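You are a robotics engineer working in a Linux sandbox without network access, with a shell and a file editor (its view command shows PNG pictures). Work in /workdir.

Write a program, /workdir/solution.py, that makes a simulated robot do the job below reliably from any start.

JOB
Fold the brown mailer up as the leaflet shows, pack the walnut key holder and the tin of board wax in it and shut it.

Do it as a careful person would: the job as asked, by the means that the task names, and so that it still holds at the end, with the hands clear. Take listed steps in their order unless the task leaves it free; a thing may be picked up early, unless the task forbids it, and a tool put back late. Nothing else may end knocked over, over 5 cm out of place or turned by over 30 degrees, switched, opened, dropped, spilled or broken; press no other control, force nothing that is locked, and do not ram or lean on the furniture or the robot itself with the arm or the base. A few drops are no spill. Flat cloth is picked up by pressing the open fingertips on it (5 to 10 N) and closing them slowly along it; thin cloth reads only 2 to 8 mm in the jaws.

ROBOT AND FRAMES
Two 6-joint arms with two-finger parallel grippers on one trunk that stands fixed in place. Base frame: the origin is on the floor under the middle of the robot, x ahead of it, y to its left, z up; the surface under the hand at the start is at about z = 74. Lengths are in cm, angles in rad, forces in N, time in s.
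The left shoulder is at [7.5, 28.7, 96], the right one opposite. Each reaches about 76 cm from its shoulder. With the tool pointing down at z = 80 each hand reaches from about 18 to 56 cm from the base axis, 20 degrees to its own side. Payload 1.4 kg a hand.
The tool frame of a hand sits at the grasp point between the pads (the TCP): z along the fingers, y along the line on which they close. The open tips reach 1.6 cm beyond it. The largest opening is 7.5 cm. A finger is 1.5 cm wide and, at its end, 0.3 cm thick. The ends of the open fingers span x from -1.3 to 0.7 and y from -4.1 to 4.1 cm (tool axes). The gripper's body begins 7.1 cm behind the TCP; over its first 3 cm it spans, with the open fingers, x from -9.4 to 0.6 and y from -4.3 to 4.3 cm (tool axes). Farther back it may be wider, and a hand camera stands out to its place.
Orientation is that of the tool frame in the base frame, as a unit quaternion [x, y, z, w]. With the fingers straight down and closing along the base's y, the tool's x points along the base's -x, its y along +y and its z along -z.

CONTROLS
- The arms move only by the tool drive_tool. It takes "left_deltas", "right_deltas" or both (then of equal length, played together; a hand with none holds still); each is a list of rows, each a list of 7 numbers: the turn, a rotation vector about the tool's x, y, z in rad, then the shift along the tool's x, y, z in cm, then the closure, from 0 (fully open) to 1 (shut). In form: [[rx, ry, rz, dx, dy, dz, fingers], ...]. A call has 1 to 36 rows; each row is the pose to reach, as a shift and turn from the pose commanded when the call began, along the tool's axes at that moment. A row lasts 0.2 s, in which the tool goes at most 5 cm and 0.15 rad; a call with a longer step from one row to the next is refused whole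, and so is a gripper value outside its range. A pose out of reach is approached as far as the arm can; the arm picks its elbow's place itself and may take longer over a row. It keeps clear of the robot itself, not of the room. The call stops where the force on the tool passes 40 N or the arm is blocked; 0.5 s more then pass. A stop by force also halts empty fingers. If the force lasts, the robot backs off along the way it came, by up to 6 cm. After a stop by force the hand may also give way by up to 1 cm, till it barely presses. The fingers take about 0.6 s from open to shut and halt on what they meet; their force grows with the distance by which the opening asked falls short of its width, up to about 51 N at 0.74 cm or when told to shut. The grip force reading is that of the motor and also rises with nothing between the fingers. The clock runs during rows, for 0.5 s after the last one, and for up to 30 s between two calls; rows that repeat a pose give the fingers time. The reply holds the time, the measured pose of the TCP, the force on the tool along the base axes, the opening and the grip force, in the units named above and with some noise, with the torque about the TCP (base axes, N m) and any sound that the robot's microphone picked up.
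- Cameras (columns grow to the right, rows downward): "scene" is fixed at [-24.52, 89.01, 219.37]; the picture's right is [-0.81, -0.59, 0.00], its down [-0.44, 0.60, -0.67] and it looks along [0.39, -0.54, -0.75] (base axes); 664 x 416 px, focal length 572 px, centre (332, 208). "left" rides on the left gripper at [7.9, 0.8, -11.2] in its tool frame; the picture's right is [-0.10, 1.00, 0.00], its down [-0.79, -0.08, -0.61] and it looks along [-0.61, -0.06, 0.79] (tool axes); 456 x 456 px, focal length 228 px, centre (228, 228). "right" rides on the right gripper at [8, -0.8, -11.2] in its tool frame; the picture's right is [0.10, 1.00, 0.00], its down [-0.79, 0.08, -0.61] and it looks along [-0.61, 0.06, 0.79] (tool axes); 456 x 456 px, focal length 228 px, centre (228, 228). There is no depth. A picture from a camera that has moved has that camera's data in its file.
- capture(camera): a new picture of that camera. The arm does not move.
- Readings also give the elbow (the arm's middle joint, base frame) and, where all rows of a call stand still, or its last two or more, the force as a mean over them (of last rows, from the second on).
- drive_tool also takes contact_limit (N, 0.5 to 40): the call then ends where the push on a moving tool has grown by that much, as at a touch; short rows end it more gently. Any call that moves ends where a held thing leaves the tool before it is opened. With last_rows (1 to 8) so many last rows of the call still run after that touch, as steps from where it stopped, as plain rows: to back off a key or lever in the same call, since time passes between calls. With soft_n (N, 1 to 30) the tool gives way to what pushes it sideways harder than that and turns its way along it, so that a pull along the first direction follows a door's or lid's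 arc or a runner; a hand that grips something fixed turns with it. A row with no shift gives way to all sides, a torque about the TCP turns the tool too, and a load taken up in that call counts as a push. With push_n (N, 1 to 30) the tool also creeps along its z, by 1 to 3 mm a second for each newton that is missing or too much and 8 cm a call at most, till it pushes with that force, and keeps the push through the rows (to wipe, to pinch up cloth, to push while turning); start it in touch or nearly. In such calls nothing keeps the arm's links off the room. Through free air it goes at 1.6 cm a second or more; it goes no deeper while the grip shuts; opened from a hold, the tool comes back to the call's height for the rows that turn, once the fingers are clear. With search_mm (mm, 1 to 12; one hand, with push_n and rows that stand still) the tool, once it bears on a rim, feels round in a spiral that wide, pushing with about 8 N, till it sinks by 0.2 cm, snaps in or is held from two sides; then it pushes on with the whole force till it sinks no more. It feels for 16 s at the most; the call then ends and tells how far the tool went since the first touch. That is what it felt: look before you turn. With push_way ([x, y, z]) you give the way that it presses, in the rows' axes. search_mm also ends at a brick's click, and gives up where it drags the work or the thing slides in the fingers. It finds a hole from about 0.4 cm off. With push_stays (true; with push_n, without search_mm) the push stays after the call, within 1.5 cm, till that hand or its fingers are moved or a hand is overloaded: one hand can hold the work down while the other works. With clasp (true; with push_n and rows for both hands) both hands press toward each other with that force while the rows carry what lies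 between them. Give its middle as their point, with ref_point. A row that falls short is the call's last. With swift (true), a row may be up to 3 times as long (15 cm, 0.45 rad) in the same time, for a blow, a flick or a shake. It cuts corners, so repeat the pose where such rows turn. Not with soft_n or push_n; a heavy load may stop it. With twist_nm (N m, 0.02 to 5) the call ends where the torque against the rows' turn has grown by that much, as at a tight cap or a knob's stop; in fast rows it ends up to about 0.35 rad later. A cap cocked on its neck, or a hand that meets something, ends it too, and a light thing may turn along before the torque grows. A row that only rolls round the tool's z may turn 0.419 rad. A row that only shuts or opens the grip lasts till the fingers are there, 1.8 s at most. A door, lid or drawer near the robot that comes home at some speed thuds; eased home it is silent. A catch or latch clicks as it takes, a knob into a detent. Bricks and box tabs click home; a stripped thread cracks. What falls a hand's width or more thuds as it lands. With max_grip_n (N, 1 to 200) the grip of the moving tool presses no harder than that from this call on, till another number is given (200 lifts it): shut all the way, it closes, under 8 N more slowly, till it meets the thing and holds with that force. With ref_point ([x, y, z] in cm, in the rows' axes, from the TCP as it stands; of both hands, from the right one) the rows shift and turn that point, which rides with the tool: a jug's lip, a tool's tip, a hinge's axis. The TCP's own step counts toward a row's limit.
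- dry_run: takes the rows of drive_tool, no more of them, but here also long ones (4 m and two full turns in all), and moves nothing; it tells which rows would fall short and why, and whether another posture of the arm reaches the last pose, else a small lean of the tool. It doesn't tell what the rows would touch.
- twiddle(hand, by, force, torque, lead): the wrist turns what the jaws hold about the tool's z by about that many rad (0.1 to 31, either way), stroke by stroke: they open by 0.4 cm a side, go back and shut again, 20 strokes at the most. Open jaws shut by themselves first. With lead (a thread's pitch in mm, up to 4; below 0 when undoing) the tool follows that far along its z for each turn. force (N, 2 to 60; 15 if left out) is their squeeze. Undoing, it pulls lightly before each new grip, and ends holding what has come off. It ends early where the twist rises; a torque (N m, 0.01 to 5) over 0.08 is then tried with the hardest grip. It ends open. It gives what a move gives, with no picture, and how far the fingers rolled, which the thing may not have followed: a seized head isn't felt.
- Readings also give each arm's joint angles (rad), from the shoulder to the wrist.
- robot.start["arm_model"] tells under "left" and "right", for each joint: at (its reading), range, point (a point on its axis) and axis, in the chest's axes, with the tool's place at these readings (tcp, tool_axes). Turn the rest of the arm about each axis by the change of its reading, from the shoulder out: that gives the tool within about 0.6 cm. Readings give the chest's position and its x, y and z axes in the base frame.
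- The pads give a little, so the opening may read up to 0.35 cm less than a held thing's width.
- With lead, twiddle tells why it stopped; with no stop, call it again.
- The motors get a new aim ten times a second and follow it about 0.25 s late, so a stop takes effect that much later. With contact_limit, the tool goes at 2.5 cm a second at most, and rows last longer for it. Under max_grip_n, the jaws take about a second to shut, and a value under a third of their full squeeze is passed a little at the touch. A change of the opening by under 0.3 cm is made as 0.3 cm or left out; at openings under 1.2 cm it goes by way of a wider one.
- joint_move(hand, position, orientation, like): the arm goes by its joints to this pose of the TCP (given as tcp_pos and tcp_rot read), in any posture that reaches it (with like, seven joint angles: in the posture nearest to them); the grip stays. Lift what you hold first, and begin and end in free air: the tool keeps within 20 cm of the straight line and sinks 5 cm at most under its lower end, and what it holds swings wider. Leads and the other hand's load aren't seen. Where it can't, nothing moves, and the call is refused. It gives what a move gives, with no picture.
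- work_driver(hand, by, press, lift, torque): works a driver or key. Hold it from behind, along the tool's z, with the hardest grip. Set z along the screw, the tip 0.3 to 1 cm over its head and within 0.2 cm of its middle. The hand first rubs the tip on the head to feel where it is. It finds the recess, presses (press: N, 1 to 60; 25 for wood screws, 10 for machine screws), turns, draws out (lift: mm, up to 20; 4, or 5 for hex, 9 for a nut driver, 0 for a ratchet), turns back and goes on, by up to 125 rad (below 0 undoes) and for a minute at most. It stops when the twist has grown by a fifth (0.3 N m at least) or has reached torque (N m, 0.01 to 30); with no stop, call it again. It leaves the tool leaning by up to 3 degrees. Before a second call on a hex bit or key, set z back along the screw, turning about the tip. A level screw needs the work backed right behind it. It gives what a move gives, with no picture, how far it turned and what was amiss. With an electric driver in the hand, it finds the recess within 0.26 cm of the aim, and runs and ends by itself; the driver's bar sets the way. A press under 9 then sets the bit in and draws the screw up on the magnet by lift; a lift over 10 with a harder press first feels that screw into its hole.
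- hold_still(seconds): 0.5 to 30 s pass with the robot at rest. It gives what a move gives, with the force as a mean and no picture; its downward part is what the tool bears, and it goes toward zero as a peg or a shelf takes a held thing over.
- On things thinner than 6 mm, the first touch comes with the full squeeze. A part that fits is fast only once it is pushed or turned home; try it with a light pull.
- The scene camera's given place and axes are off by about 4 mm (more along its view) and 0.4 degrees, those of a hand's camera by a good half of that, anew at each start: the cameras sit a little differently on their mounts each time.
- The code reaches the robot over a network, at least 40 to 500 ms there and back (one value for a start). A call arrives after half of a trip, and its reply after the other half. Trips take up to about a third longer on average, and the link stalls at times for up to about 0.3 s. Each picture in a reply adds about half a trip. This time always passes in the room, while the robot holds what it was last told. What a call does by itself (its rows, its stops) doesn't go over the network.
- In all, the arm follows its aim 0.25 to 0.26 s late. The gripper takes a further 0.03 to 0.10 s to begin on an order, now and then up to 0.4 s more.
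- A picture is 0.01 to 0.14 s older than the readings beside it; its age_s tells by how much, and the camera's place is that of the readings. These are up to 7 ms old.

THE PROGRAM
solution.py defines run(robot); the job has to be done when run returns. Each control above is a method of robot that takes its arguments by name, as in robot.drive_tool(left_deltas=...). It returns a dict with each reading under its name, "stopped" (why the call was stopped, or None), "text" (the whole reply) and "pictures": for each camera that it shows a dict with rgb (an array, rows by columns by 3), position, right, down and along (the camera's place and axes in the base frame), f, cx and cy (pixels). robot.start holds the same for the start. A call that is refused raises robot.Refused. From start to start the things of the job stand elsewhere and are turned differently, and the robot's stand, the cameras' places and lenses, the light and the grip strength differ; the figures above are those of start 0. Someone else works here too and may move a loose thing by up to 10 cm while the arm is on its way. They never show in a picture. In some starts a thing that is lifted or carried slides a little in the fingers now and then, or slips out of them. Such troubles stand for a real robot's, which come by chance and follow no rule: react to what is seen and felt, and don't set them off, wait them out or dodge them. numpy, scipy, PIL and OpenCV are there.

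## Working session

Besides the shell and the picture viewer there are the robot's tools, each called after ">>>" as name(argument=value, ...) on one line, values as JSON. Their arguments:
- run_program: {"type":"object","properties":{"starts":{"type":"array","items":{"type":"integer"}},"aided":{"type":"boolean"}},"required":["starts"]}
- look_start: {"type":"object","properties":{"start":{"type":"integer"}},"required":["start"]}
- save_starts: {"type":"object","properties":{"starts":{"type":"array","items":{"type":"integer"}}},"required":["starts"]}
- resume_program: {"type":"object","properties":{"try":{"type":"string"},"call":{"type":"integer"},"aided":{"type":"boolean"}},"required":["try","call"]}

Start 0 reads:
t: 0.0
left_tcp_pos: [26.12, 7.77, 101.37]
left_tcp_rot: [0.003, 1.0, -0.01, 0.002]
left_wrist_force: [0.0, 0.2, 0.6]
left_ft_torque: [0.0, -0.03, 0.0]
left_grip_width: 7.49
left_grip_force: 0.0
left_joint angles: [0.731, 0.222, 0.0, 1.442, 1.463, 1.559, 0.726]
left_elbow: [11.8, 24.81, 121.79]
right_tcp_pos: [31.79, -54.06, 95.43]
right_tcp_rot: [0.003, 1.0, -0.008, 0.006]
right_wrist_force: [0.2, -0.1, 0.1]
right_ft_torque: [-0.02, 0.01, -0.02]
right_grip_width: 7.49
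right_grip_force: 0.1
right_joint angles: [-0.67, 0.428, 0.0, 1.405, 1.29, 1.576, -0.665]
right_elbow: [16.09, -37.99, 119.98]
chest position: [0.0, -0.0, 96.0]
chest axes: [[1.0, 0.0, 0.0], [0.0, 1.0, 0.0], [0.0, 0.0, 1.0]]
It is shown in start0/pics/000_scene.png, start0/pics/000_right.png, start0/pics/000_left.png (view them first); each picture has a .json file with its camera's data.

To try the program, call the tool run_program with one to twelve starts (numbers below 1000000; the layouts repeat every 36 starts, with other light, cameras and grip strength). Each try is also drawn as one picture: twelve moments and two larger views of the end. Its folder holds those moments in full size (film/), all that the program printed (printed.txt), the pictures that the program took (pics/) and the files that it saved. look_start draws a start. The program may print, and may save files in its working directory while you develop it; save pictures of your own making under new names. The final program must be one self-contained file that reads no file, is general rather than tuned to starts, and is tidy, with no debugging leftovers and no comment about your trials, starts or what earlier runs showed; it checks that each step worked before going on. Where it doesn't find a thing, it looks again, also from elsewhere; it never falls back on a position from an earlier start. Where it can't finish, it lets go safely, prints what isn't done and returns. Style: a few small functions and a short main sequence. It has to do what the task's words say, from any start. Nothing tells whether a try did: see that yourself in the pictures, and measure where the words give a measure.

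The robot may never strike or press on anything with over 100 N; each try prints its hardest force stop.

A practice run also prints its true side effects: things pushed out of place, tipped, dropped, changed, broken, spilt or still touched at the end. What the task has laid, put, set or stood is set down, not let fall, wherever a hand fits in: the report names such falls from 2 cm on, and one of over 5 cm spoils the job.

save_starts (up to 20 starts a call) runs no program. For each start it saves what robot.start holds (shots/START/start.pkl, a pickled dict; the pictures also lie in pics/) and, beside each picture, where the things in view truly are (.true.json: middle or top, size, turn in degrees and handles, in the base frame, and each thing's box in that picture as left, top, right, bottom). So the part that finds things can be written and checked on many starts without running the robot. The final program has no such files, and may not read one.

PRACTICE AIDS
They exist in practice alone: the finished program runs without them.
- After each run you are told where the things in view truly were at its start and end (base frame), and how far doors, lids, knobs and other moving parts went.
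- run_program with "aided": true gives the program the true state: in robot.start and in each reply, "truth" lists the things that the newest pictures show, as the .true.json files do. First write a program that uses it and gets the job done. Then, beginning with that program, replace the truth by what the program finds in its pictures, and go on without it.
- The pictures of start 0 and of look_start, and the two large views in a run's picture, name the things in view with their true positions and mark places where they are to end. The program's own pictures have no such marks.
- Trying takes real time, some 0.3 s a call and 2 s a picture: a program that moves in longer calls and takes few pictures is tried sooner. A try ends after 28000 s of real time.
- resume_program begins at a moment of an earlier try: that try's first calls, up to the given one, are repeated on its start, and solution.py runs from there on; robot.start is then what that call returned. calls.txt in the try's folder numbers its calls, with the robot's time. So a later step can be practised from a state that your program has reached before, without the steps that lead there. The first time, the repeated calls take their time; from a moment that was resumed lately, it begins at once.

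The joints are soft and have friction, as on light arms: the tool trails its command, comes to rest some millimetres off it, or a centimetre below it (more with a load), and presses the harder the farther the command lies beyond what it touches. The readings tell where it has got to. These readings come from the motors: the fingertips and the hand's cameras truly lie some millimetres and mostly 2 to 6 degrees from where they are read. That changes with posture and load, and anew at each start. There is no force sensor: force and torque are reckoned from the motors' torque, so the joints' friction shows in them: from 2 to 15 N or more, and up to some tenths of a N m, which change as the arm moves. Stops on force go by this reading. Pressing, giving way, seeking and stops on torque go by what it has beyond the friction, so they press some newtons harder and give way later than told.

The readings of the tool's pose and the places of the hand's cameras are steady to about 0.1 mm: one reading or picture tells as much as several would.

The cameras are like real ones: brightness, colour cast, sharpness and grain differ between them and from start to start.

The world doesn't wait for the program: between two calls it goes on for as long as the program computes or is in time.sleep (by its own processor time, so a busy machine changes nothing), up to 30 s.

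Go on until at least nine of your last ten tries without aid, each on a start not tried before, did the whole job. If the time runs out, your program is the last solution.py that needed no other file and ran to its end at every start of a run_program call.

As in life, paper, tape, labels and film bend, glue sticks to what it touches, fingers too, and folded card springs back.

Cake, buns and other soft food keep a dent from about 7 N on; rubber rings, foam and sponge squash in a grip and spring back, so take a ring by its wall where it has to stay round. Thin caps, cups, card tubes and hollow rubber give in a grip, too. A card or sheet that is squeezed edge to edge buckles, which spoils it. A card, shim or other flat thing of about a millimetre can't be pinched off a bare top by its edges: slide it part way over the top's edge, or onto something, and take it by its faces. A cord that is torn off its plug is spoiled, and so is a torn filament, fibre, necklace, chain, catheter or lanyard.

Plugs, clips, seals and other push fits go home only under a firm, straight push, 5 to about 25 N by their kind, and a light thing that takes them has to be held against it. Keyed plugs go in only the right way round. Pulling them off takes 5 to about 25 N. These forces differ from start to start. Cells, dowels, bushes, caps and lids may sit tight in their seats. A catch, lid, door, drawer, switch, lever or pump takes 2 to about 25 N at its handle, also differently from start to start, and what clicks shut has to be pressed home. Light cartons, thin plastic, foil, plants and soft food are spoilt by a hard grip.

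```bash
cd /workdir; ls -laR . | head -60; cat start0/pics/*.json; nproc; free -g
```

```text
.:
total 16
drwxr-xr-x  4 agent agent 4096 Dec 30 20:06 .
drwxr-xr-x 22 root  root  4096 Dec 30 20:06 ..
drwxr-xr-x  2 agent agent 4096 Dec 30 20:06 pics
drwxr-xr-x  3 agent agent 4096 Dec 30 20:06 start0

./pics:
total 8
drwxr-xr-x 2 agent agent 4096 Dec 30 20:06 .
drwxr-xr-x 4 agent agent 4096 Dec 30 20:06 ..

./start0:
total 12
drwxr-xr-x 3 agent agent 4096 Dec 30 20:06 .
drwxr-xr-x 4 agent agent 4096 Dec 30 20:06 ..
drwxr-xr-x 2 agent agent 4096 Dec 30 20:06 pics

./start0/pics:
total 992
drwxr-xr-x 2 agent agent   4096 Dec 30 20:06 .
drwxr-xr-x 3 agent agent   4096 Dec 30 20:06 ..
-rw-r--r-- 1 agent agent    196 Jan  1  1970 000_left.json
-rw-r--r-- 1 agent agent 260004 Jan  1  1970 000_left.png
-rw-r--r-- 1 agent agent    197 Jan  1  1970 000_right.json
-rw-r--r-- 1 agent agent 292358 Jan  1  1970 000_right.png
-rw-r--r-- 1 agent agent    195 Jan  1  1970 000_scene.json
-rw-r--r-- 1 agent agent 434283 Jan  1  1970 000_scene.png
{"position": [18.03, 8.81, 112.59], "right": [0.103, 0.9945, -0.0178], "down": [0.7851, -0.0703, 0.6153], "along": [0.6107, -0.0774, -0.7881], "f": 228.0, "cx": 228.0, "cy": 228.0, "age_s": 0.034}{"position": [23.74, -54.57, 106.61], "right": [-0.0921, 0.9956, -0.0166], "down": [0.7809, 0.0825, 0.6192], "along": [0.6179, 0.0439, -0.785], "f": 228.0, "cx": 228.0, "cy": 228.0, "age_s": 0.039}{"position": [-24.52, 89.01, 219.37], "right": [-0.81, -0.5865, 0.0], "down": [-0.4378, 0.6046, -0.6655], "along": [0.3903, -0.539, -0.7464], "f": 571.5, "cx": 332.0, "cy": 208.0, "age_s": 0.081}2
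               total        used        free      shared  buff/cache   available
Mem:               3           0           3           0           0           3
Swap:              0           0           0
```

View /workdir/start0/pics/000_scene.png

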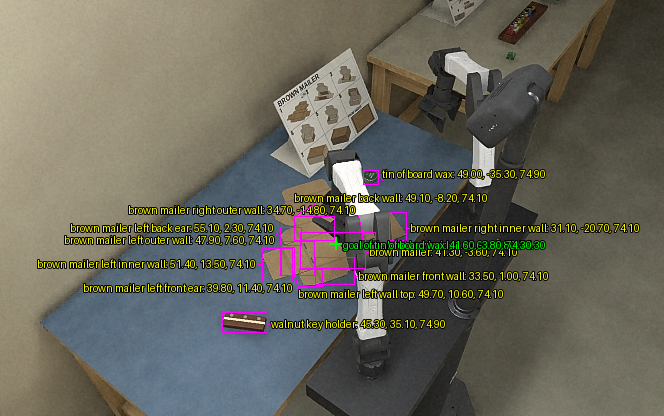

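View /workdir/start0/pics/000_right.png

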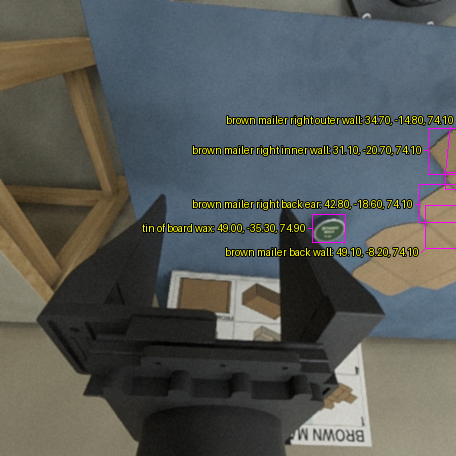

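View /workdir/start0/pics/000_left.png

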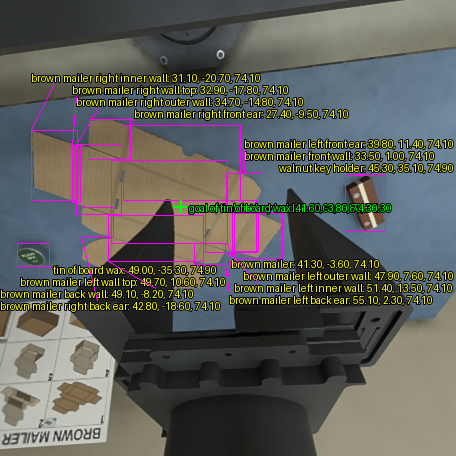

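>>> save_starts(starts=[0,1,2,3,4,5,6,7,8,9,10,11,12,13,14,15,16,17,18,19])

```text
shots/0: start.pkl, pics/000_scene.true.json, pics/000_right.true.json, pics/000_left.true.json
shots/1: start.pkl, pics/000_scene.true.json, pics/000_right.true.json, pics/000_left.true.json
shots/2: start.pkl, pics/000_scene.true.json, pics/000_right.true.json, pics/000_left.true.json
shots/3: start.pkl, pics/000_scene.true.json, pics/000_right.true.json, pics/000_left.true.json
shots/4: start.pkl, pics/000_scene.true.json, pics/000_right.true.json, pics/000_left.true.json
shots/5: start.pkl, pics/000_scene.true.json, pics/000_right.true.json, pics/000_left.true.json
shots/6: start.pkl, pics/000_scene.true.json, pics/000_right.true.json, pics/000_left.true.json
shots/7: start.pkl, pics/000_scene.true.json, pics/000_right.true.json, pics/000_left.true.json
shots/8: start.pkl, pics/000_scene.true.json, pics/000_right.true.json, pics/000_left.true.json
shots/9: start.pkl, pics/000_scene.true.json, pics/000_right.true.json, pics/000_left.true.json
shots/10: start.pkl, pics/000_scene.true.json, pics/000_right.true.json, pics/000_left.true.json
shots/11: start.pkl, pics/000_scene.true.json, pics/000_right.true.json, pics/000_left.true.json
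shots/12: start.pkl, pics/000_scene.true.json, pics/000_right.true.json, pics/000_left.true.json
shots/13: start.pkl, pics/000_scene.true.json, pics/000_right.true.json, pics/000_left.true.json
shots/14: start.pkl, pics/000_scene.true.json, pics/000_right.true.json, pics/000_left.true.json
shots/15: start.pkl, pics/000_scene.true.json, pics/000_right.true.json, pics/000_left.true.json
shots/16: start.pkl, pics/000_scene.true.json, pics/000_right.true.json, pics/000_left.true.json
shots/17: start.pkl, pics/000_scene.true.json, pics/000_right.true.json, pics/000_left.true.json
shots/18: start.pkl, pics/000_scene.true.json, pics/000_right.true.json, pics/000_left.true.json
shots/19: start.pkl, pics/000_scene.true.json, pics/000_right.true.json, pics/000_left.true.json
```

>>> look_start(start=1)

```text
t: 0.0
left_tcp_pos: [25.01, 48.04, 99.18]
left_tcp_rot: [-0.003, 1.0, 0.006, -0.001]
left_wrist_force: [0.0, -0.2, 0.2]
left_ft_torque: [0.02, 0.03, 0.01]
left_grip_width: 7.5
left_grip_force: 0.0
left_joint angles: [-0.651, 0.084, 0.0, 1.691, 1.36, 1.581, -0.648]
left_elbow: [9.3, 32.59, 122.31]
right_tcp_pos: [34.57, -50.19, 95.46]
right_tcp_rot: [0.004, 1.0, -0.01, 0.004]
right_wrist_force: [-0.2, -0.7, -0.6]
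right_ft_torque: [-0.03, 0.03, 0.02]
right_grip_width: 7.5
right_grip_force: 0.0
right_joint angles: [-0.545, 0.429, 0.0, 1.4, 1.293, 1.585, -0.538]
right_elbow: [17.09, -36.7, 119.99]
chest position: [-0.01, -0.0, 96.0]
chest axes: [[1.0, 0.0, 0.0], [0.0, 1.0, 0.0], [0.0, 0.0, 1.0]]
pictures: runs/002_start1/pics/000_scene.png, runs/002_start1/pics/000_right.png, runs/002_start1/pics/000_left.png
```

```bash
cd /workdir; ls shots/0 shots/0/pics; cat shots/0/pics/000_scene.true.json | python3 -m json.tool | tr -d ' \n' | sed 's/},{/},\n{/g'; echo; echo;  cat shots/0/pics/000_left.true.json | python3 -m json.tool | tr -d ' \n' | sed 's/},{/},\n{/g'; python3 -c "
import pickle
s=pickle.load(open('shots/0/start.pkl','rb'))
for k,v in s.items():
    if k!='pictures': print(k, v)
for k,v in s['pictures'].items(): print(k,{a:(b if a!='rgb' else b.shape) for a,b in v.items()})
"; python3 -V; pip list 2>/dev/null
```

```text
shots/0:
pics
start.pkl

shots/0/pics:
000_left.json
000_left.png
000_left.true.json
000_right.json
000_right.png
000_right.true.json
000_scene.json
000_scene.png
000_scene.true.json
{"time_s":0.0,"things":[{"name":"brownmailer","centre":[41.3,-3.6,74.1],"size":[19.6,11.8,0.3],"yaw":-121.0,"tilt":0,"foot_top_z":[74.0,74.3],"box":[300,232,365,268]},
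{"name":"walnutkeyholder","centre":[45.3,35.1,74.9],"size":[12.0,4.2,1.8],"yaw":28.0,"tilt":0,"foot_top_z":[74.0,75.8],"box":[222,312,267,332]},
{"name":"brownmailerinside","top":[41.6,-3.8,74.3],"size":[15.2,9.1],"yaw":-121.0},
{"name":"tinofboardwax","centre":[49.0,-35.3,74.9],"size":[5.4,5.4,1.8],"yaw":97.0,"tilt":0,"foot_top_z":[74.0,75.8],"box":[363,170,378,184]},
{"name":"brownmailerfrontwall","centre":[33.5,1.0,74.1],"moves":"turns","axis":[0.51,0.86,0.0],"pivot":[36.2,-0.6,74.1],"now":0.0,"shut_open":[90.0,0.0],"box":[315,257,354,284]},
{"name":"brownmailerleftfrontear","centre":[39.8,11.4,74.1],"handles":[[41.2,12.9,74.1]],"moves":"turns","axis":[0.86,-0.51,0.0],"pivot":[38.3,9.2,74.1],"now":-0.0,"shut_open":[90.0,0.0],"box":[299,269,322,286]},
{"name":"brownmailerrightfrontear","centre":[27.4,-9.5,74.1],"handles":[[26.7,-11.5,74.1]],"moves":"turns","axis":[-0.86,0.51,0.0],"pivot":[28.6,-7.1,74.1],"now":-0.0,"shut_open":[90.0,0.0]},
{"name":"brownmailerleftouterwall","centre":[47.9,7.6,74.1],"moves":"turns","axis":[0.86,-0.51,0.0],"pivot":[46.3,4.8,74.1],"now":-0.0,"shut_open":[90.0,0.0],"box":[281,241,314,275]},
{"name":"brownmailerleftwalltop","centre":[49.7,10.6,74.1],"moves":"turns","axis":[0.86,-0.51,0.0],"pivot":[49.5,10.3,74.1],"now":0.0,"shut_open":[90.0,0.0],"box":[280,247,294,275]},
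{"name":"brownmailerrightouterwall","centre":[34.7,-14.8,74.1],"moves":"turns","axis":[-0.86,0.51,0.0],"pivot":[36.3,-12.1,74.1],"now":-0.0,"shut_open":[90.0,0.0],"box":[362,232,375,239]},
{"name":"brownmailerleftinnerwall","centre":[51.4,13.5,74.1],"handles":[[52.6,15.5,74.1]],"moves":"turns","axis":[0.86,-0.51,0.0],"pivot":[49.9,10.8,74.1],"now":0.0,"shut_open":[90.0,0.0],"box":[262,248,292,281]},
{"name":"brownmailerrightwalltop","centre":[32.9,-17.8,74.1],"moves":"turns","axis":[-0.86,0.51,0.0],"pivot":[33.1,-17.5,74.1],"now":0.0,"shut_open":[90.0,0.0]},
{"name":"brownmailerbackwall","centre":[49.1,-8.2,74.1],"moves":"turns","axis":[-0.51,-0.86,0.0],"pivot":[46.4,-6.6,74.1],"now":-0.0,"shut_open":[90.0,0.0],"box":[294,216,334,240]},
{"name":"brownmailerrightinnerwall","centre":[31.1,-20.7,74.1],"handles":[[30.0,-22.7,74.1]],"moves":"turns","axis":[-0.86,0.51,0.0],"pivot":[32.7,-18.1,74.1],"now":0.0,"shut_open":[90.0,0.0],"box":[389,212,406,240]},
{"name":"brownmailerleftbackear","centre":[55.1,2.3,74.1],"handles":[[55.9,4.3,74.1]],"moves":"turns","axis":[0.86,-0.51,0.0],"pivot":[54.0,-0.1,74.1],"now":0.0,"shut_open":[90.0,0.0],"box":[280,227,301,245]},
{"name":"brownmailerrightbackear","centre":[42.8,-18.6,74.1],"handles":[[41.4,-20.2,74.1]],"moves":"turns","axis":[-0.86,0.51,0.0],"pivot":[44.3,-16.4,74.1],"now":0.0,"shut_open":[90.0,0.0]}]}

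{"time_s":0.0,"things":[{"name":"brownmailer","centre":[41.3,-3.6,74.1],"size":[19.6,11.8,0.3],"yaw":-121.0,"tilt":0,"foot_top_z":[74.0,74.3],"box":[111,160,227,243]},
{"name":"walnutkeyholder","centre":[45.3,35.1,74.9],"size":[12.0,4.2,1.8],"yaw":28.0,"tilt":0,"foot_top_z":[74.0,75.8],"box":[345,175,385,231]},
{"name":"brownmailerinside","top":[41.6,-3.8,74.3],"size":[15.2,9.1],"yaw":-121.0},
{"name":"tinofboardwax","centre":[49.0,-35.3,74.9],"size":[5.4,5.4,1.8],"yaw":97.0,"tilt":0,"foot_top_z":[74.0,75.8],"box":[17,243,49,266]},
{"name":"brownmailerfrontwall","centre":[33.5,1.0,74.1],"moves":"turns","axis":[0.51,0.86,0.0],"pivot":[36.2,-0.6,74.1],"now":0.0,"shut_open":[90.0,0.0],"box":[123,125,240,200]},
{"name":"brownmailerleftfrontear","centre":[39.8,11.4,74.1],"handles":[[41.2,12.9,74.1]],"moves":"turns","axis":[0.86,-0.51,0.0],"pivot":[38.3,9.2,74.1],"now":-0.0,"shut_open":[90.0,0.0],"box":[226,173,261,207]},
{"name":"brownmailerrightfrontear","centre":[27.4,-9.5,74.1],"handles":[[26.7,-11.5,74.1]],"moves":"turns","axis":[-0.86,0.51,0.0],"pivot":[28.6,-7.1,74.1],"now":-0.0,"shut_open":[90.0,0.0],"box":[89,119,130,159]},
{"name":"brownmailerleftouterwall","centre":[47.9,7.6,74.1],"moves":"turns","axis":[0.86,-0.51,0.0],"pivot":[46.3,4.8,74.1],"now":-0.0,"shut_open":[90.0,0.0],"box":[205,200,256,252]},
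{"name":"brownmailerleftwalltop","centre":[49.7,10.6,74.1],"moves":"turns","axis":[0.86,-0.51,0.0],"pivot":[49.5,10.3,74.1],"now":0.0,"shut_open":[90.0,0.0],"box":[232,212,258,251]},
{"name":"brownmailerrightouterwall","centre":[34.7,-14.8,74.1],"moves":"turns","axis":[-0.86,0.51,0.0],"pivot":[36.3,-12.1,74.1],"now":-0.0,"shut_open":[90.0,0.0],"box":[76,144,121,214]},
{"name":"brownmailerleftinnerwall","centre":[51.4,13.5,74.1],"handles":[[52.6,15.5,74.1]],"moves":"turns","axis":[0.86,-0.51,0.0],"pivot":[49.9,10.8,74.1],"now":0.0,"shut_open":[90.0,0.0],"box":[234,213,282,258]},
{"name":"brownmailerrightwalltop","centre":[32.9,-17.8,74.1],"moves":"turns","axis":[-0.86,0.51,0.0],"pivot":[33.1,-17.5,74.1],"now":0.0,"shut_open":[90.0,0.0],"box":[72,145,80,202]},
{"name":"brownmailerbackwall","centre":[49.1,-8.2,74.1],"moves":"turns","axis":[-0.51,-0.86,0.0],"pivot":[46.4,-6.6,74.1],"now":-0.0,"shut_open":[90.0,0.0],"box":[108,215,203,261]},
{"name":"brownmailerrightinnerwall","centre":[31.1,-20.7,74.1],"handles":[[30.0,-22.7,74.1]],"moves":"turns","axis":[-0.86,0.51,0.0],"pivot":[32.7,-18.1,74.1],"now":0.0,"shut_open":[90.0,0.0],"box":[31,130,77,200]},
{"name":"brownmailerleftbackear","centre":[55.1,2.3,74.1],"handles":[[55.9,4.3,74.1]],"moves":"turns","axis":[0.86,-0.51,0.0],"pivot":[54.0,-0.1,74.1],"now":0.0,"shut_open":[90.0,0.0],"box":[194,243,225,264]},
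{"name":"brownmailerrightbackear","centre":[42.8,-18.6,74.1],"handles":[[41.4,-20.2,74.1]],"moves":"turns","axis":[-0.86,0.51,0.0],"pivot":[44.3,-16.4,74.1],"now":0.0,"shut_open":[90.0,0.0],"box":[81,207,113,236]}]}stopped None
text t: 0.0
left_tcp_pos: [26.12, 7.77, 101.37]
left_tcp_rot: [0.003, 1.0, -0.01, 0.002]
left_wrist_force: [0.0, 0.2, 0.6]
left_ft_torque: [0.0, -0.03, 0.0]
left_grip_width: 7.49
left_grip_force: 0.0
left_joint angles: [0.731, 0.222, 0.0, 1.442, 1.463, 1.559, 0.726]
left_elbow: [11.8, 24.81, 121.79]
right_tcp_pos: [31.79, -54.06, 95.43]
right_tcp_rot: [0.003, 1.0, -0.008, 0.006]
right_wrist_force: [0.2, -0.1, 0.1]
right_ft_torque: [-0.02, 0.01, -0.02]
right_grip_width: 7.49
right_grip_force: 0.1
right_joint angles: [-0.67, 0.428, 0.0, 1.405, 1.29, 1.576, -0.665]
right_elbow: [16.09, -37.99, 119.98]
chest position: [0.0, -0.0, 96.0]
chest axes: [[1.0, 0.0, 0.0], [0.0, 1.0, 0.0], [0.0, 0.0, 1.0]]
t 0.0
left_tcp_pos [26.12, 7.77, 101.37]
left_tcp_rot [0.003, 1.0, -0.01, 0.002]
left_wrist_force [0.0, 0.2, 0.6]
left_ft_torque [0.0, -0.03, 0.0]
left_grip_width 7.49
left_grip_force 0.0
left_joint angles [0.731, 0.222, 0.0, 1.442, 1.463, 1.559, 0.726]
left_elbow [11.8, 24.81, 121.79]
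right_tcp_pos [31.79, -54.06, 95.43]
right_tcp_rot [0.003, 1.0, -0.008, 0.006]
right_wrist_force [0.2, -0.1, 0.1]
right_ft_torque [-0.02, 0.01, -0.02]
right_grip_width 7.49
right_grip_force 0.1
right_joint angles [-0.67, 0.428, 0.0, 1.405, 1.29, 1.576, -0.665]
right_elbow [16.09, -37.99, 119.98]
chest position [0.0, -0.0, 96.0]
chest axes [[1.0, 0.0, 0.0], [0.0, 1.0, 0.0], [0.0, 0.0, 1.0]]
arm_model {'left': {'at': [0.73112, 0.22201, 0.0, 1.44234, 1.46224, 1.55893, 0.72536], 'range': [[-2.58309, 3.01942], [-1.53589, 2.05949], [0.0, 0.0], [0.03491, 3.05433], [-1.53589, 1.53589], [0.03491, 3.10669], [-2.05949, 2.05949]], 'point': [[6.0, 30.0, -4.09], [7.49, 28.66, 0.0], [7.49, 28.66, 0.0], [11.82, 24.78, 25.75], [30.39, 8.12, 29.43], [33.42, 5.41, 22.09], [30.49, 7.98, 18.51]], 'axis': [[0.0, 0.0, -1.0], [0.6677, 0.7444, 0.0], [0.0, 0.0, 0.0], [0.6677, 0.7444, 0.0], [0.6677, 0.7444, 0.0], [0.7444, -0.6676, 0.0149], [-0.0031, 0.0188, 0.9998]], 'slides': [False, False, False, False, False, False, False], 'tcp': [26.13, 7.76, 5.39], 'tool_axes': [[-1.0, 0.0057, -0.0033], [0.0058, 0.9998, -0.0188], [0.0031, -0.0188, -0.9998]]}, 'right': {'at': [-0.6709, 0.42708, 0.0, 1.40516, 1.29032, 1.57638, -0.66532], 'range': [[-2.58309, 3.01942], [-1.53589, 2.05949], [0.0, 0.0], [0.03491, 3.05433], [-1.53589, 1.53589], [0.03491, 3.10669], [-2.05949, 2.05949]], 'point': [[6.0, -30.0, -4.09], [7.57, -31.24, 0.0], [7.57, -31.24, 0.0], [16.13, -38.04, 24.03], [35.89, -53.72, 23.49], [39.09, -56.26, 16.17], [36.04, -53.87, 12.57]], 'axis': [[0.0, 0.0, 1.0], [0.6217, 0.7833, 0.0], [0.0, 0.0, 0.0], [0.6217, 0.7833, 0.0], [0.6217, 0.7833, 0.0], [-0.7831, 0.6216, -0.0192], [0.0115, -0.0164, -0.9998]], 'slides': [False, False, False, False, False, False, False], 'tcp': [31.79, -54.05, -0.58], 'tool_axes':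 [[-0.9999, 0.0056, -0.0116], [0.0057, 0.9999, -0.0163], [0.0115, -0.0164, -0.9998]]}}
scene {'position': array([-24.52,  89.01, 219.37]), 'right': array([-0.81  , -0.5865,  0.    ]), 'down': array([-0.4378,  0.6046, -0.6655]), 'along': array([ 0.3903, -0.539 , -0.7464]), 'f': 571.5, 'cx': 332.0, 'cy': 208.0, 'age_s': 0.081, 'rgb': (416, 664, 3)}
right {'position': array([ 23.74, -54.57, 106.61]), 'right': array([-0.0921,  0.9956, -0.0166]), 'down': array([0.7809, 0.0825, 0.6192]), 'along': array([ 0.6179,  0.0439, -0.785 ]), 'f': 228.0, 'cx': 228.0, 'cy': 228.0, 'age_s': 0.039, 'rgb': (456, 456, 3)}
left {'position': array([ 18.03,   8.81, 112.59]), 'right': array([ 0.103 ,  0.9945, -0.0178]), 'down': array([ 0.7851, -0.0703,  0.6153]), 'along': array([ 0.6107, -0.0774, -0.7881]), 'f': 228.0, 'cx': 228.0, 'cy': 228.0, 'age_s': 0.034, 'rgb': (456, 456, 3)}
Python 3.13.15
```

View /workdir/runs/002_start1/pics/000_scene.png

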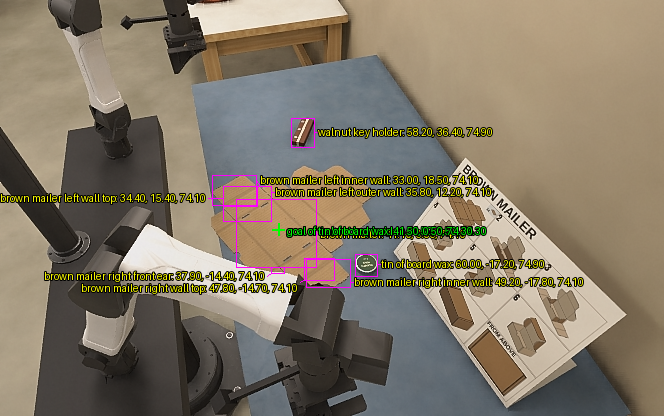

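>>> save_starts(starts=[20,21,22,23,24,25,26,27,28,29,30,31,32,33,34,35])

```text
shots/20: start.pkl, pics/000_scene.true.json, pics/000_right.true.json, pics/000_left.true.json
shots/21: start.pkl, pics/000_scene.true.json, pics/000_right.true.json, pics/000_left.true.json
shots/22: start.pkl, pics/000_scene.true.json, pics/000_right.true.json, pics/000_left.true.json
shots/23: start.pkl, pics/000_scene.true.json, pics/000_right.true.json, pics/000_left.true.json
shots/24: start.pkl, pics/000_scene.true.json, pics/000_right.true.json, pics/000_left.true.json
shots/25: start.pkl, pics/000_scene.true.json, pics/000_right.true.json, pics/000_left.true.json
shots/26: start.pkl, pics/000_scene.true.json, pics/000_right.true.json, pics/000_left.true.json
shots/27: start.pkl, pics/000_scene.true.json, pics/000_right.true.json, pics/000_left.true.json
shots/28: start.pkl, pics/000_scene.true.json, pics/000_right.true.json, pics/000_left.true.json
shots/29: start.pkl, pics/000_scene.true.json, pics/000_right.true.json, pics/000_left.true.json
shots/30: start.pkl, pics/000_scene.true.json, pics/000_right.true.json, pics/000_left.true.json
shots/31: start.pkl, pics/000_scene.true.json, pics/000_right.true.json, pics/000_left.true.json
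shots/32: start.pkl, pics/000_scene.true.json, pics/000_right.true.json, pics/000_left.true.json
shots/33: start.pkl, pics/000_scene.true.json, pics/000_right.true.json, pics/000_left.true.json
shots/34: start.pkl, pics/000_scene.true.json, pics/000_right.true.json, pics/000_left.true.json
shots/35: start.pkl, pics/000_scene.true.json, pics/000_right.true.json, pics/000_left.true.json
```

```bash
cd /workdir; mkdir -p dev view; cat > dev/summ.py <<'E'
import json,pickle,numpy as np,glob
for s in range(36):
    T={}
    for c in ['scene','left','right']:
        for t in json.load(open(f'shots/{s}/pics/000_{c}.true.json'))['things']: T[t['name']]=t
    st=pickle.load(open(f'shots/{s}/start.pkl','rb'))
    m=T.get('brown mailer',{})
    print(s,'M',m.get('centre'),m.get('size'),m.get('yaw'),'K',*[T.get('walnut key holder',{}).get(k) for k in('centre','size','yaw')],'T',*[T.get('tin of board wax',{}).get(k) for k in('centre','size')],'cam',st['pictures']['scene']['position'].round(),st['pictures']['scene']['f'],st['chest position'], [k for k in T if not k.startswith('brown mailer') and k not in('walnut key holder','tin of board wax')])
E
python3 dev/summ.py; python3 -c "import numpy, scipy, cv2, PIL; print(numpy.__version__, scipy.__version__, cv2.__version__, PIL.__version__)"; python3 -c "import matplotlib"; python3 -c "import mujoco"
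```

```text
0 M [41.3, -3.6, 74.1] [19.6, 11.8, 0.3] -121.0 K [45.3, 35.1, 74.9] [12.0, 4.2, 1.8] 28.0 T [49.0, -35.3, 74.9] [5.4, 5.4, 1.8] cam [-25.  89. 219.] 571.5 [0.0, -0.0, 96.0] []
1 M [41.1, 0.3, 74.1] [19.6, 11.8, 0.3] -66.0 K [58.2, 36.4, 74.9] [12.0, 4.2, 1.8] -121.0 T [60.0, -17.2, 74.9] [5.4, 5.4, 1.8] cam [ 34. -73. 166.] 442.6 [-0.01, -0.0, 96.0] []
2 M [41.0, 0.6, 74.1] [19.6, 11.8, 0.3] -40.0 K [28.5, 39.8, 74.9] [12.0, 4.2, 1.8] -21.0 T [39.4, -27.8, 74.9] [5.4, 5.4, 1.8] cam [ 19.  -6. 186.] 487.0 [-0.01, 0.01, 96.0] []
3 M [42.6, 10.3, 74.1] [19.6, 11.8, 0.3] -34.0 K [40.0, 39.8, 74.9] [12.0, 4.2, 1.8] 6.0 T [54.6, -17.8, 74.9] [5.4, 5.4, 1.8] cam [-32. -77. 227.] 571.5 [0.01, 0.01, 95.99] ['mailer leaflet']
4 M [39.7, 12.4, 74.1] [19.6, 11.8, 0.3] -84.0 K [53.1, 37.9, 74.9] [12.0, 4.2, 1.8] -33.0 T [27.1, -22.9, 74.9] [5.4, 5.4, 1.8] cam [ -0.  -1. 188.] 529.5 [-0.01, 0.0, 96.0] []
5 M [39.5, 19.5, 74.1] [19.6, 11.8, 0.3] -85.0 K [22.4, 40.7, 74.9] [12.0, 4.2, 1.8] -7.0 T [34.6, -20.8, 74.9] [5.4, 5.4, 1.8] cam [  10. -111.  169.] 571.5 [-0.01, -0.01, 96.01] []
6 M [34.1, 23.3, 74.1] [19.6, 11.8, 0.3] -55.0 K [36.2, 57.5, 74.9] [12.0, 4.2, 1.8] -48.0 T [34.4, -6.8, 74.9] [5.4, 5.4, 1.8] cam [  9.  24. 185.] 552.2 [0.02, -0.0, 96.0] []
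7 M [41.4, -1.8, 74.1] [19.6, 11.8, 0.3] -100.0 K [31.0, 38.3, 74.9] [12.0, 4.2, 1.8] -26.0 T [41.7, -32.4, 74.9] [5.4, 5.4, 1.8] cam [ -31. -170.  234.] 571.5 [0.01, 0.01, 95.99] []
8 M [32.4, -5.2, 74.1] [19.6, 11.8, 0.3] -80.0 K [33.5, 43.6, 74.9] [12.0, 4.2, 1.8] -9.0 T [51.5, -41.3, 74.9] [5.4, 5.4, 1.8] cam [ 11. -91. 148.] 562.4 [-0.02, -0.0, 96.0] []
9 M [44.8, 1.3, 74.1] [19.6, 11.8, 0.3] -76.0 K [42.8, 35.0, 74.9] [12.0, 4.2, 1.8] 156.0 T [42.3, -29.7, 74.9] [5.4, 5.4, 1.8] cam [-45.  73. 217.] 571.5 [-0.0, 0.0, 96.01] []
10 M [47.2, -4.5, 74.1] [19.6, 11.8, 0.3] 47.0 K [47.4, 33.0, 74.9] [12.0, 4.2, 1.8] -123.0 T [46.5, -28.8, 74.9] [5.4, 5.4, 1.8] cam [-46.  53. 172.] 571.5 [0.0, -0.0, 95.99] []
11 M [36.2, 3.1, 74.1] [19.6, 11.8, 0.3] -121.0 K [43.7, 39.9, 74.9] [12.0, 4.2, 1.8] 14.0 T [37.6, -20.8, 74.9] [5.4, 5.4, 1.8] cam [ -3.  25. 216.] 571.5 [0.0, 0.01, 96.01] []
12 M [47.9, 13.6, 74.1] [19.6, 11.8, 0.3] -132.0 K [35.7, 39.2, 74.9] [12.0, 4.2, 1.8] 177.0 T [42.4, -16.0, 74.9] [5.4, 5.4, 1.8] cam [ 20.  67. 160.] 408.8 [0.01, 0.01, 96.01] []
13 M [30.8, -7.2, 74.1] [19.6, 11.8, 0.3] -114.0 K [30.7, 25.4, 74.9] [12.0, 4.2, 1.8] 128.0 T [27.4, -44.7, 74.9] [5.4, 5.4, 1.8] cam [  4. -84. 156.] 545.6 [0.02, -0.0, 96.01] []
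14 M [35.8, 4.6, 74.1] [19.6, 11.8, 0.3] -177.0 K [30.5, 25.9, 74.9] [12.0, 4.2, 1.8] 51.0 T [52.5, -23.7, 74.9] [5.4, 5.4, 1.8] cam [ -36. -146.  179.] 571.5 [0.01, 0.01, 95.99] []
15 M [34.7, 0.8, 74.1] [19.6, 11.8, 0.3] -89.0 K [31.0, 39.1, 74.9] [12.0, 4.2, 1.8] -78.0 T [40.9, -32.3, 74.9] [5.4, 5.4, 1.8] cam [  1. -78. 145.] 555.7 [0.0, 0.0, 95.99] []
16 M [33.1, 2.2, 74.1] [19.6, 11.8, 0.3] -147.0 K [33.5, 36.1, 74.9] [12.0, 4.2, 1.8] 116.0 T [29.8, -29.8, 74.9] [5.4, 5.4, 1.8] cam [  9. -86. 159.] 568.5 [-0.01, 0.0, 96.01] []
17 M [38.8, -5.7, 74.1] [19.6, 11.8, 0.3] -56.0 K [27.9, 38.8, 74.9] [12.0, 4.2, 1.8] -165.0 T [30.9, -29.1, 74.9] [5.4, 5.4, 1.8] cam [-29. -54. 147.] 478.0 [0.0, -0.01, 96.01] []
18 M [43.0, 17.6, 74.1] [19.6, 11.8, 0.3] -138.0 K [43.2, 40.7, 74.9] [12.0, 4.2, 1.8] 60.0 T [42.7, -20.5, 74.9] [5.4, 5.4, 1.8] cam [ 40. -75. 156.] 492.5 [-0.01, -0.01, 95.99] []
19 M [47.0, 11.9, 74.1] [19.6, 11.8, 0.3] -161.0 K [34.2, 48.8, 74.9] [12.0, 4.2, 1.8] -27.0 T [37.1, -19.5, 74.9] [5.4, 5.4, 1.8] cam [ 17. -52. 173.] 571.5 [-0.0, 0.01, 96.02] []
20 M [39.0, 6.9, 74.1] [19.6, 11.8, 0.3] -25.0 K [55.2, 44.9, 74.9] [12.0, 4.2, 1.8] 35.0 T [41.6, -16.8, 74.9] [5.4, 5.4, 1.8] cam [ 29. -82. 163.] 430.6 [-0.0, 0.0, 95.99] []
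21 M [45.2, 4.4, 74.1] [19.6, 11.8, 0.3] 102.0 K [40.9, 31.3, 74.9] [12.0, 4.2, 1.8] -176.0 T [48.1, -31.6, 74.9] [5.4, 5.4, 1.8] cam [ 17. -25. 192.] 467.2 [0.02, 0.02, 96.0] []
22 M [39.6, 0.8, 74.1] [19.6, 11.8, 0.3] -126.0 K [26.7, 23.1, 74.9] [12.0, 4.2, 1.8] 60.0 T [43.2, -27.9, 74.9] [5.4, 5.4, 1.8] cam [-16. -76. 197.] 571.5 [-0.01, -0.01, 96.02] []
23 M [31.5, -2.2, 74.1] [19.6, 11.8, 0.3] -109.0 K [32.7, 28.0, 74.9] [12.0, 4.2, 1.8] -130.0 T [46.1, -27.6, 74.9] [5.4, 5.4, 1.8] cam [  7. -96. 145.] 571.5 [-0.01, -0.01, 96.0] ['mailer leaflet']
24 M [44.2, 2.5, 74.1] [19.6, 11.8, 0.3] -168.0 K [42.1, 30.3, 74.9] [12.0, 4.2, 1.8] -112.0 T [40.4, -43.5, 74.9] [5.4, 5.4, 1.8] cam [   7. -130.  219.] 571.5 [-0.0, 0.03, 96.0] []
25 M [48.5, 8.3, 74.1] [19.6, 11.8, 0.3] 13.0 K [44.9, 52.6, 74.9] [12.0, 4.2, 1.8] -152.0 T [53.9, -15.1, 74.9] [5.4, 5.4, 1.8] cam [-98. 117. 233.] 571.5 [-0.01, -0.0, 95.99] ['mailer leaflet']
26 M [46.7, 15.5, 74.1] [19.6, 11.8, 0.3] -121.0 K [58.9, 50.6, 74.9] [12.0, 4.2, 1.8] -27.0 T [54.7, -20.1, 74.9] [5.4, 5.4, 1.8] cam [  8.  65. 166.] 370.0 [0.01, -0.0, 96.0] []
27 M [36.9, 6.8, 74.1] [19.6, 11.8, 0.3] 0.0 K [39.9, 43.6, 74.9] [12.0, 4.2, 1.8] 96.0 T [39.4, -25.7, 74.9] [5.4, 5.4, 1.8] cam [  9. -74. 143.] 564.4 [-0.01, -0.02, 95.99] []
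28 M [41.1, 14.3, 74.1] [19.6, 11.8, 0.3] -55.0 K [54.1, 43.4, 74.9] [12.0, 4.2, 1.8] 155.0 T [54.0, -17.9, 74.9] [5.4, 5.4, 1.8] cam [ 26. -62. 167.] 463.9 [-0.0, 0.02, 96.01] []
29 M [39.6, -4.0, 74.1] [19.6, 11.8, 0.3] 158.0 K [25.1, 30.6, 74.9] [12.0, 4.2, 1.8] -58.0 T [28.4, -39.0, 74.9] [5.4, 5.4, 1.8] cam [  6. -97. 141.] 555.1 [0.01, -0.0, 95.99] []
30 M [32.4, -1.3, 74.1] [19.6, 11.8, 0.3] -48.0 K [30.5, 27.0, 74.9] [12.0, 4.2, 1.8] -12.0 T [30.7, -27.6, 74.9] [5.4, 5.4, 1.8] cam [-37. -80. 223.] 571.5 [0.0, -0.02, 96.0] []
31 M [37.6, -8.2, 74.1] [19.6, 11.8, 0.3] -47.0 K [26.2, 29.8, 74.9] [12.0, 4.2, 1.8] -52.0 T [38.3, -35.0, 74.9] [5.4, 5.4, 1.8] cam [ 11.  76. 144.] 498.7 [0.0, -0.01, 96.0] []
32 M [49.2, 22.3, 74.1] [19.6, 11.8, 0.3] 165.0 K [45.7, 43.5, 74.9] [12.0, 4.2, 1.8] 172.0 T [28.1, -6.8, 74.9] [5.4, 5.4, 1.8] cam [ 12.  65. 174.] 453.2 [-0.01, 0.0, 96.0] []
33 M [36.1, 10.6, 74.1] [19.6, 11.8, 0.3] -107.0 K [45.8, 49.0, 74.9] [12.0, 4.2, 1.8] 167.0 T [23.8, -29.0, 74.9] [5.4, 5.4, 1.8] cam [-89. -72. 192.] 571.5 [-0.02, -0.0, 95.99] []
34 M [47.0, 6.1, 74.1] [19.6, 11.8, 0.3] -175.0 K [49.7, 27.9, 74.9] [12.0, 4.2, 1.8] -142.0 T [31.4, -37.3, 74.9] [5.4, 5.4, 1.8] cam [ 32. -86. 167.] 432.2 [0.01, 0.01, 95.98] []
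35 M [48.5, 2.9, 74.1] [19.6, 11.8, 0.3] -160.0 K [38.9, 29.3, 74.9] [12.0, 4.2, 1.8] -158.0 T [33.3, -31.9, 74.9] [5.4, 5.4, 1.8] cam [ -1.  87. 169.] 571.5 [-0.01, -0.02, 95.98] []
2.3.5 1.16.1 4.12.0 12.3.0Traceback (most recent call last):
  File "<string>", line 1, in <module>
    import matplotlib
ModuleNotFoundError: No module named 'matplotlib'
```

```bash
cd /workdir; cat > dev/mont.py <<'E'
import pickle,numpy as np,cv2
for p in range(3):
    ims=[]
    for s in range(12*p,12*p+12):
        st=pickle.load(open(f'shots/{s}/start.pkl','rb'))
        im=st['pictures']['scene']['rgb'][:,:,::-1].copy()
        im=cv2.resize(im,(664,416))
        cv2.putText(im,str(s),(5,25),0,0.9,(0,255,255),2)
        ims.append(im)
    cv2.imwrite(f'view/m{p}.png',np.vstack([np.hstack(ims[i:i+3]) for i in range(0,12,3)]))
E
python3 dev/mont.py; python3 -c "import mujoco; print(mujoco.__version__)"
```

```text
3.10.0
```

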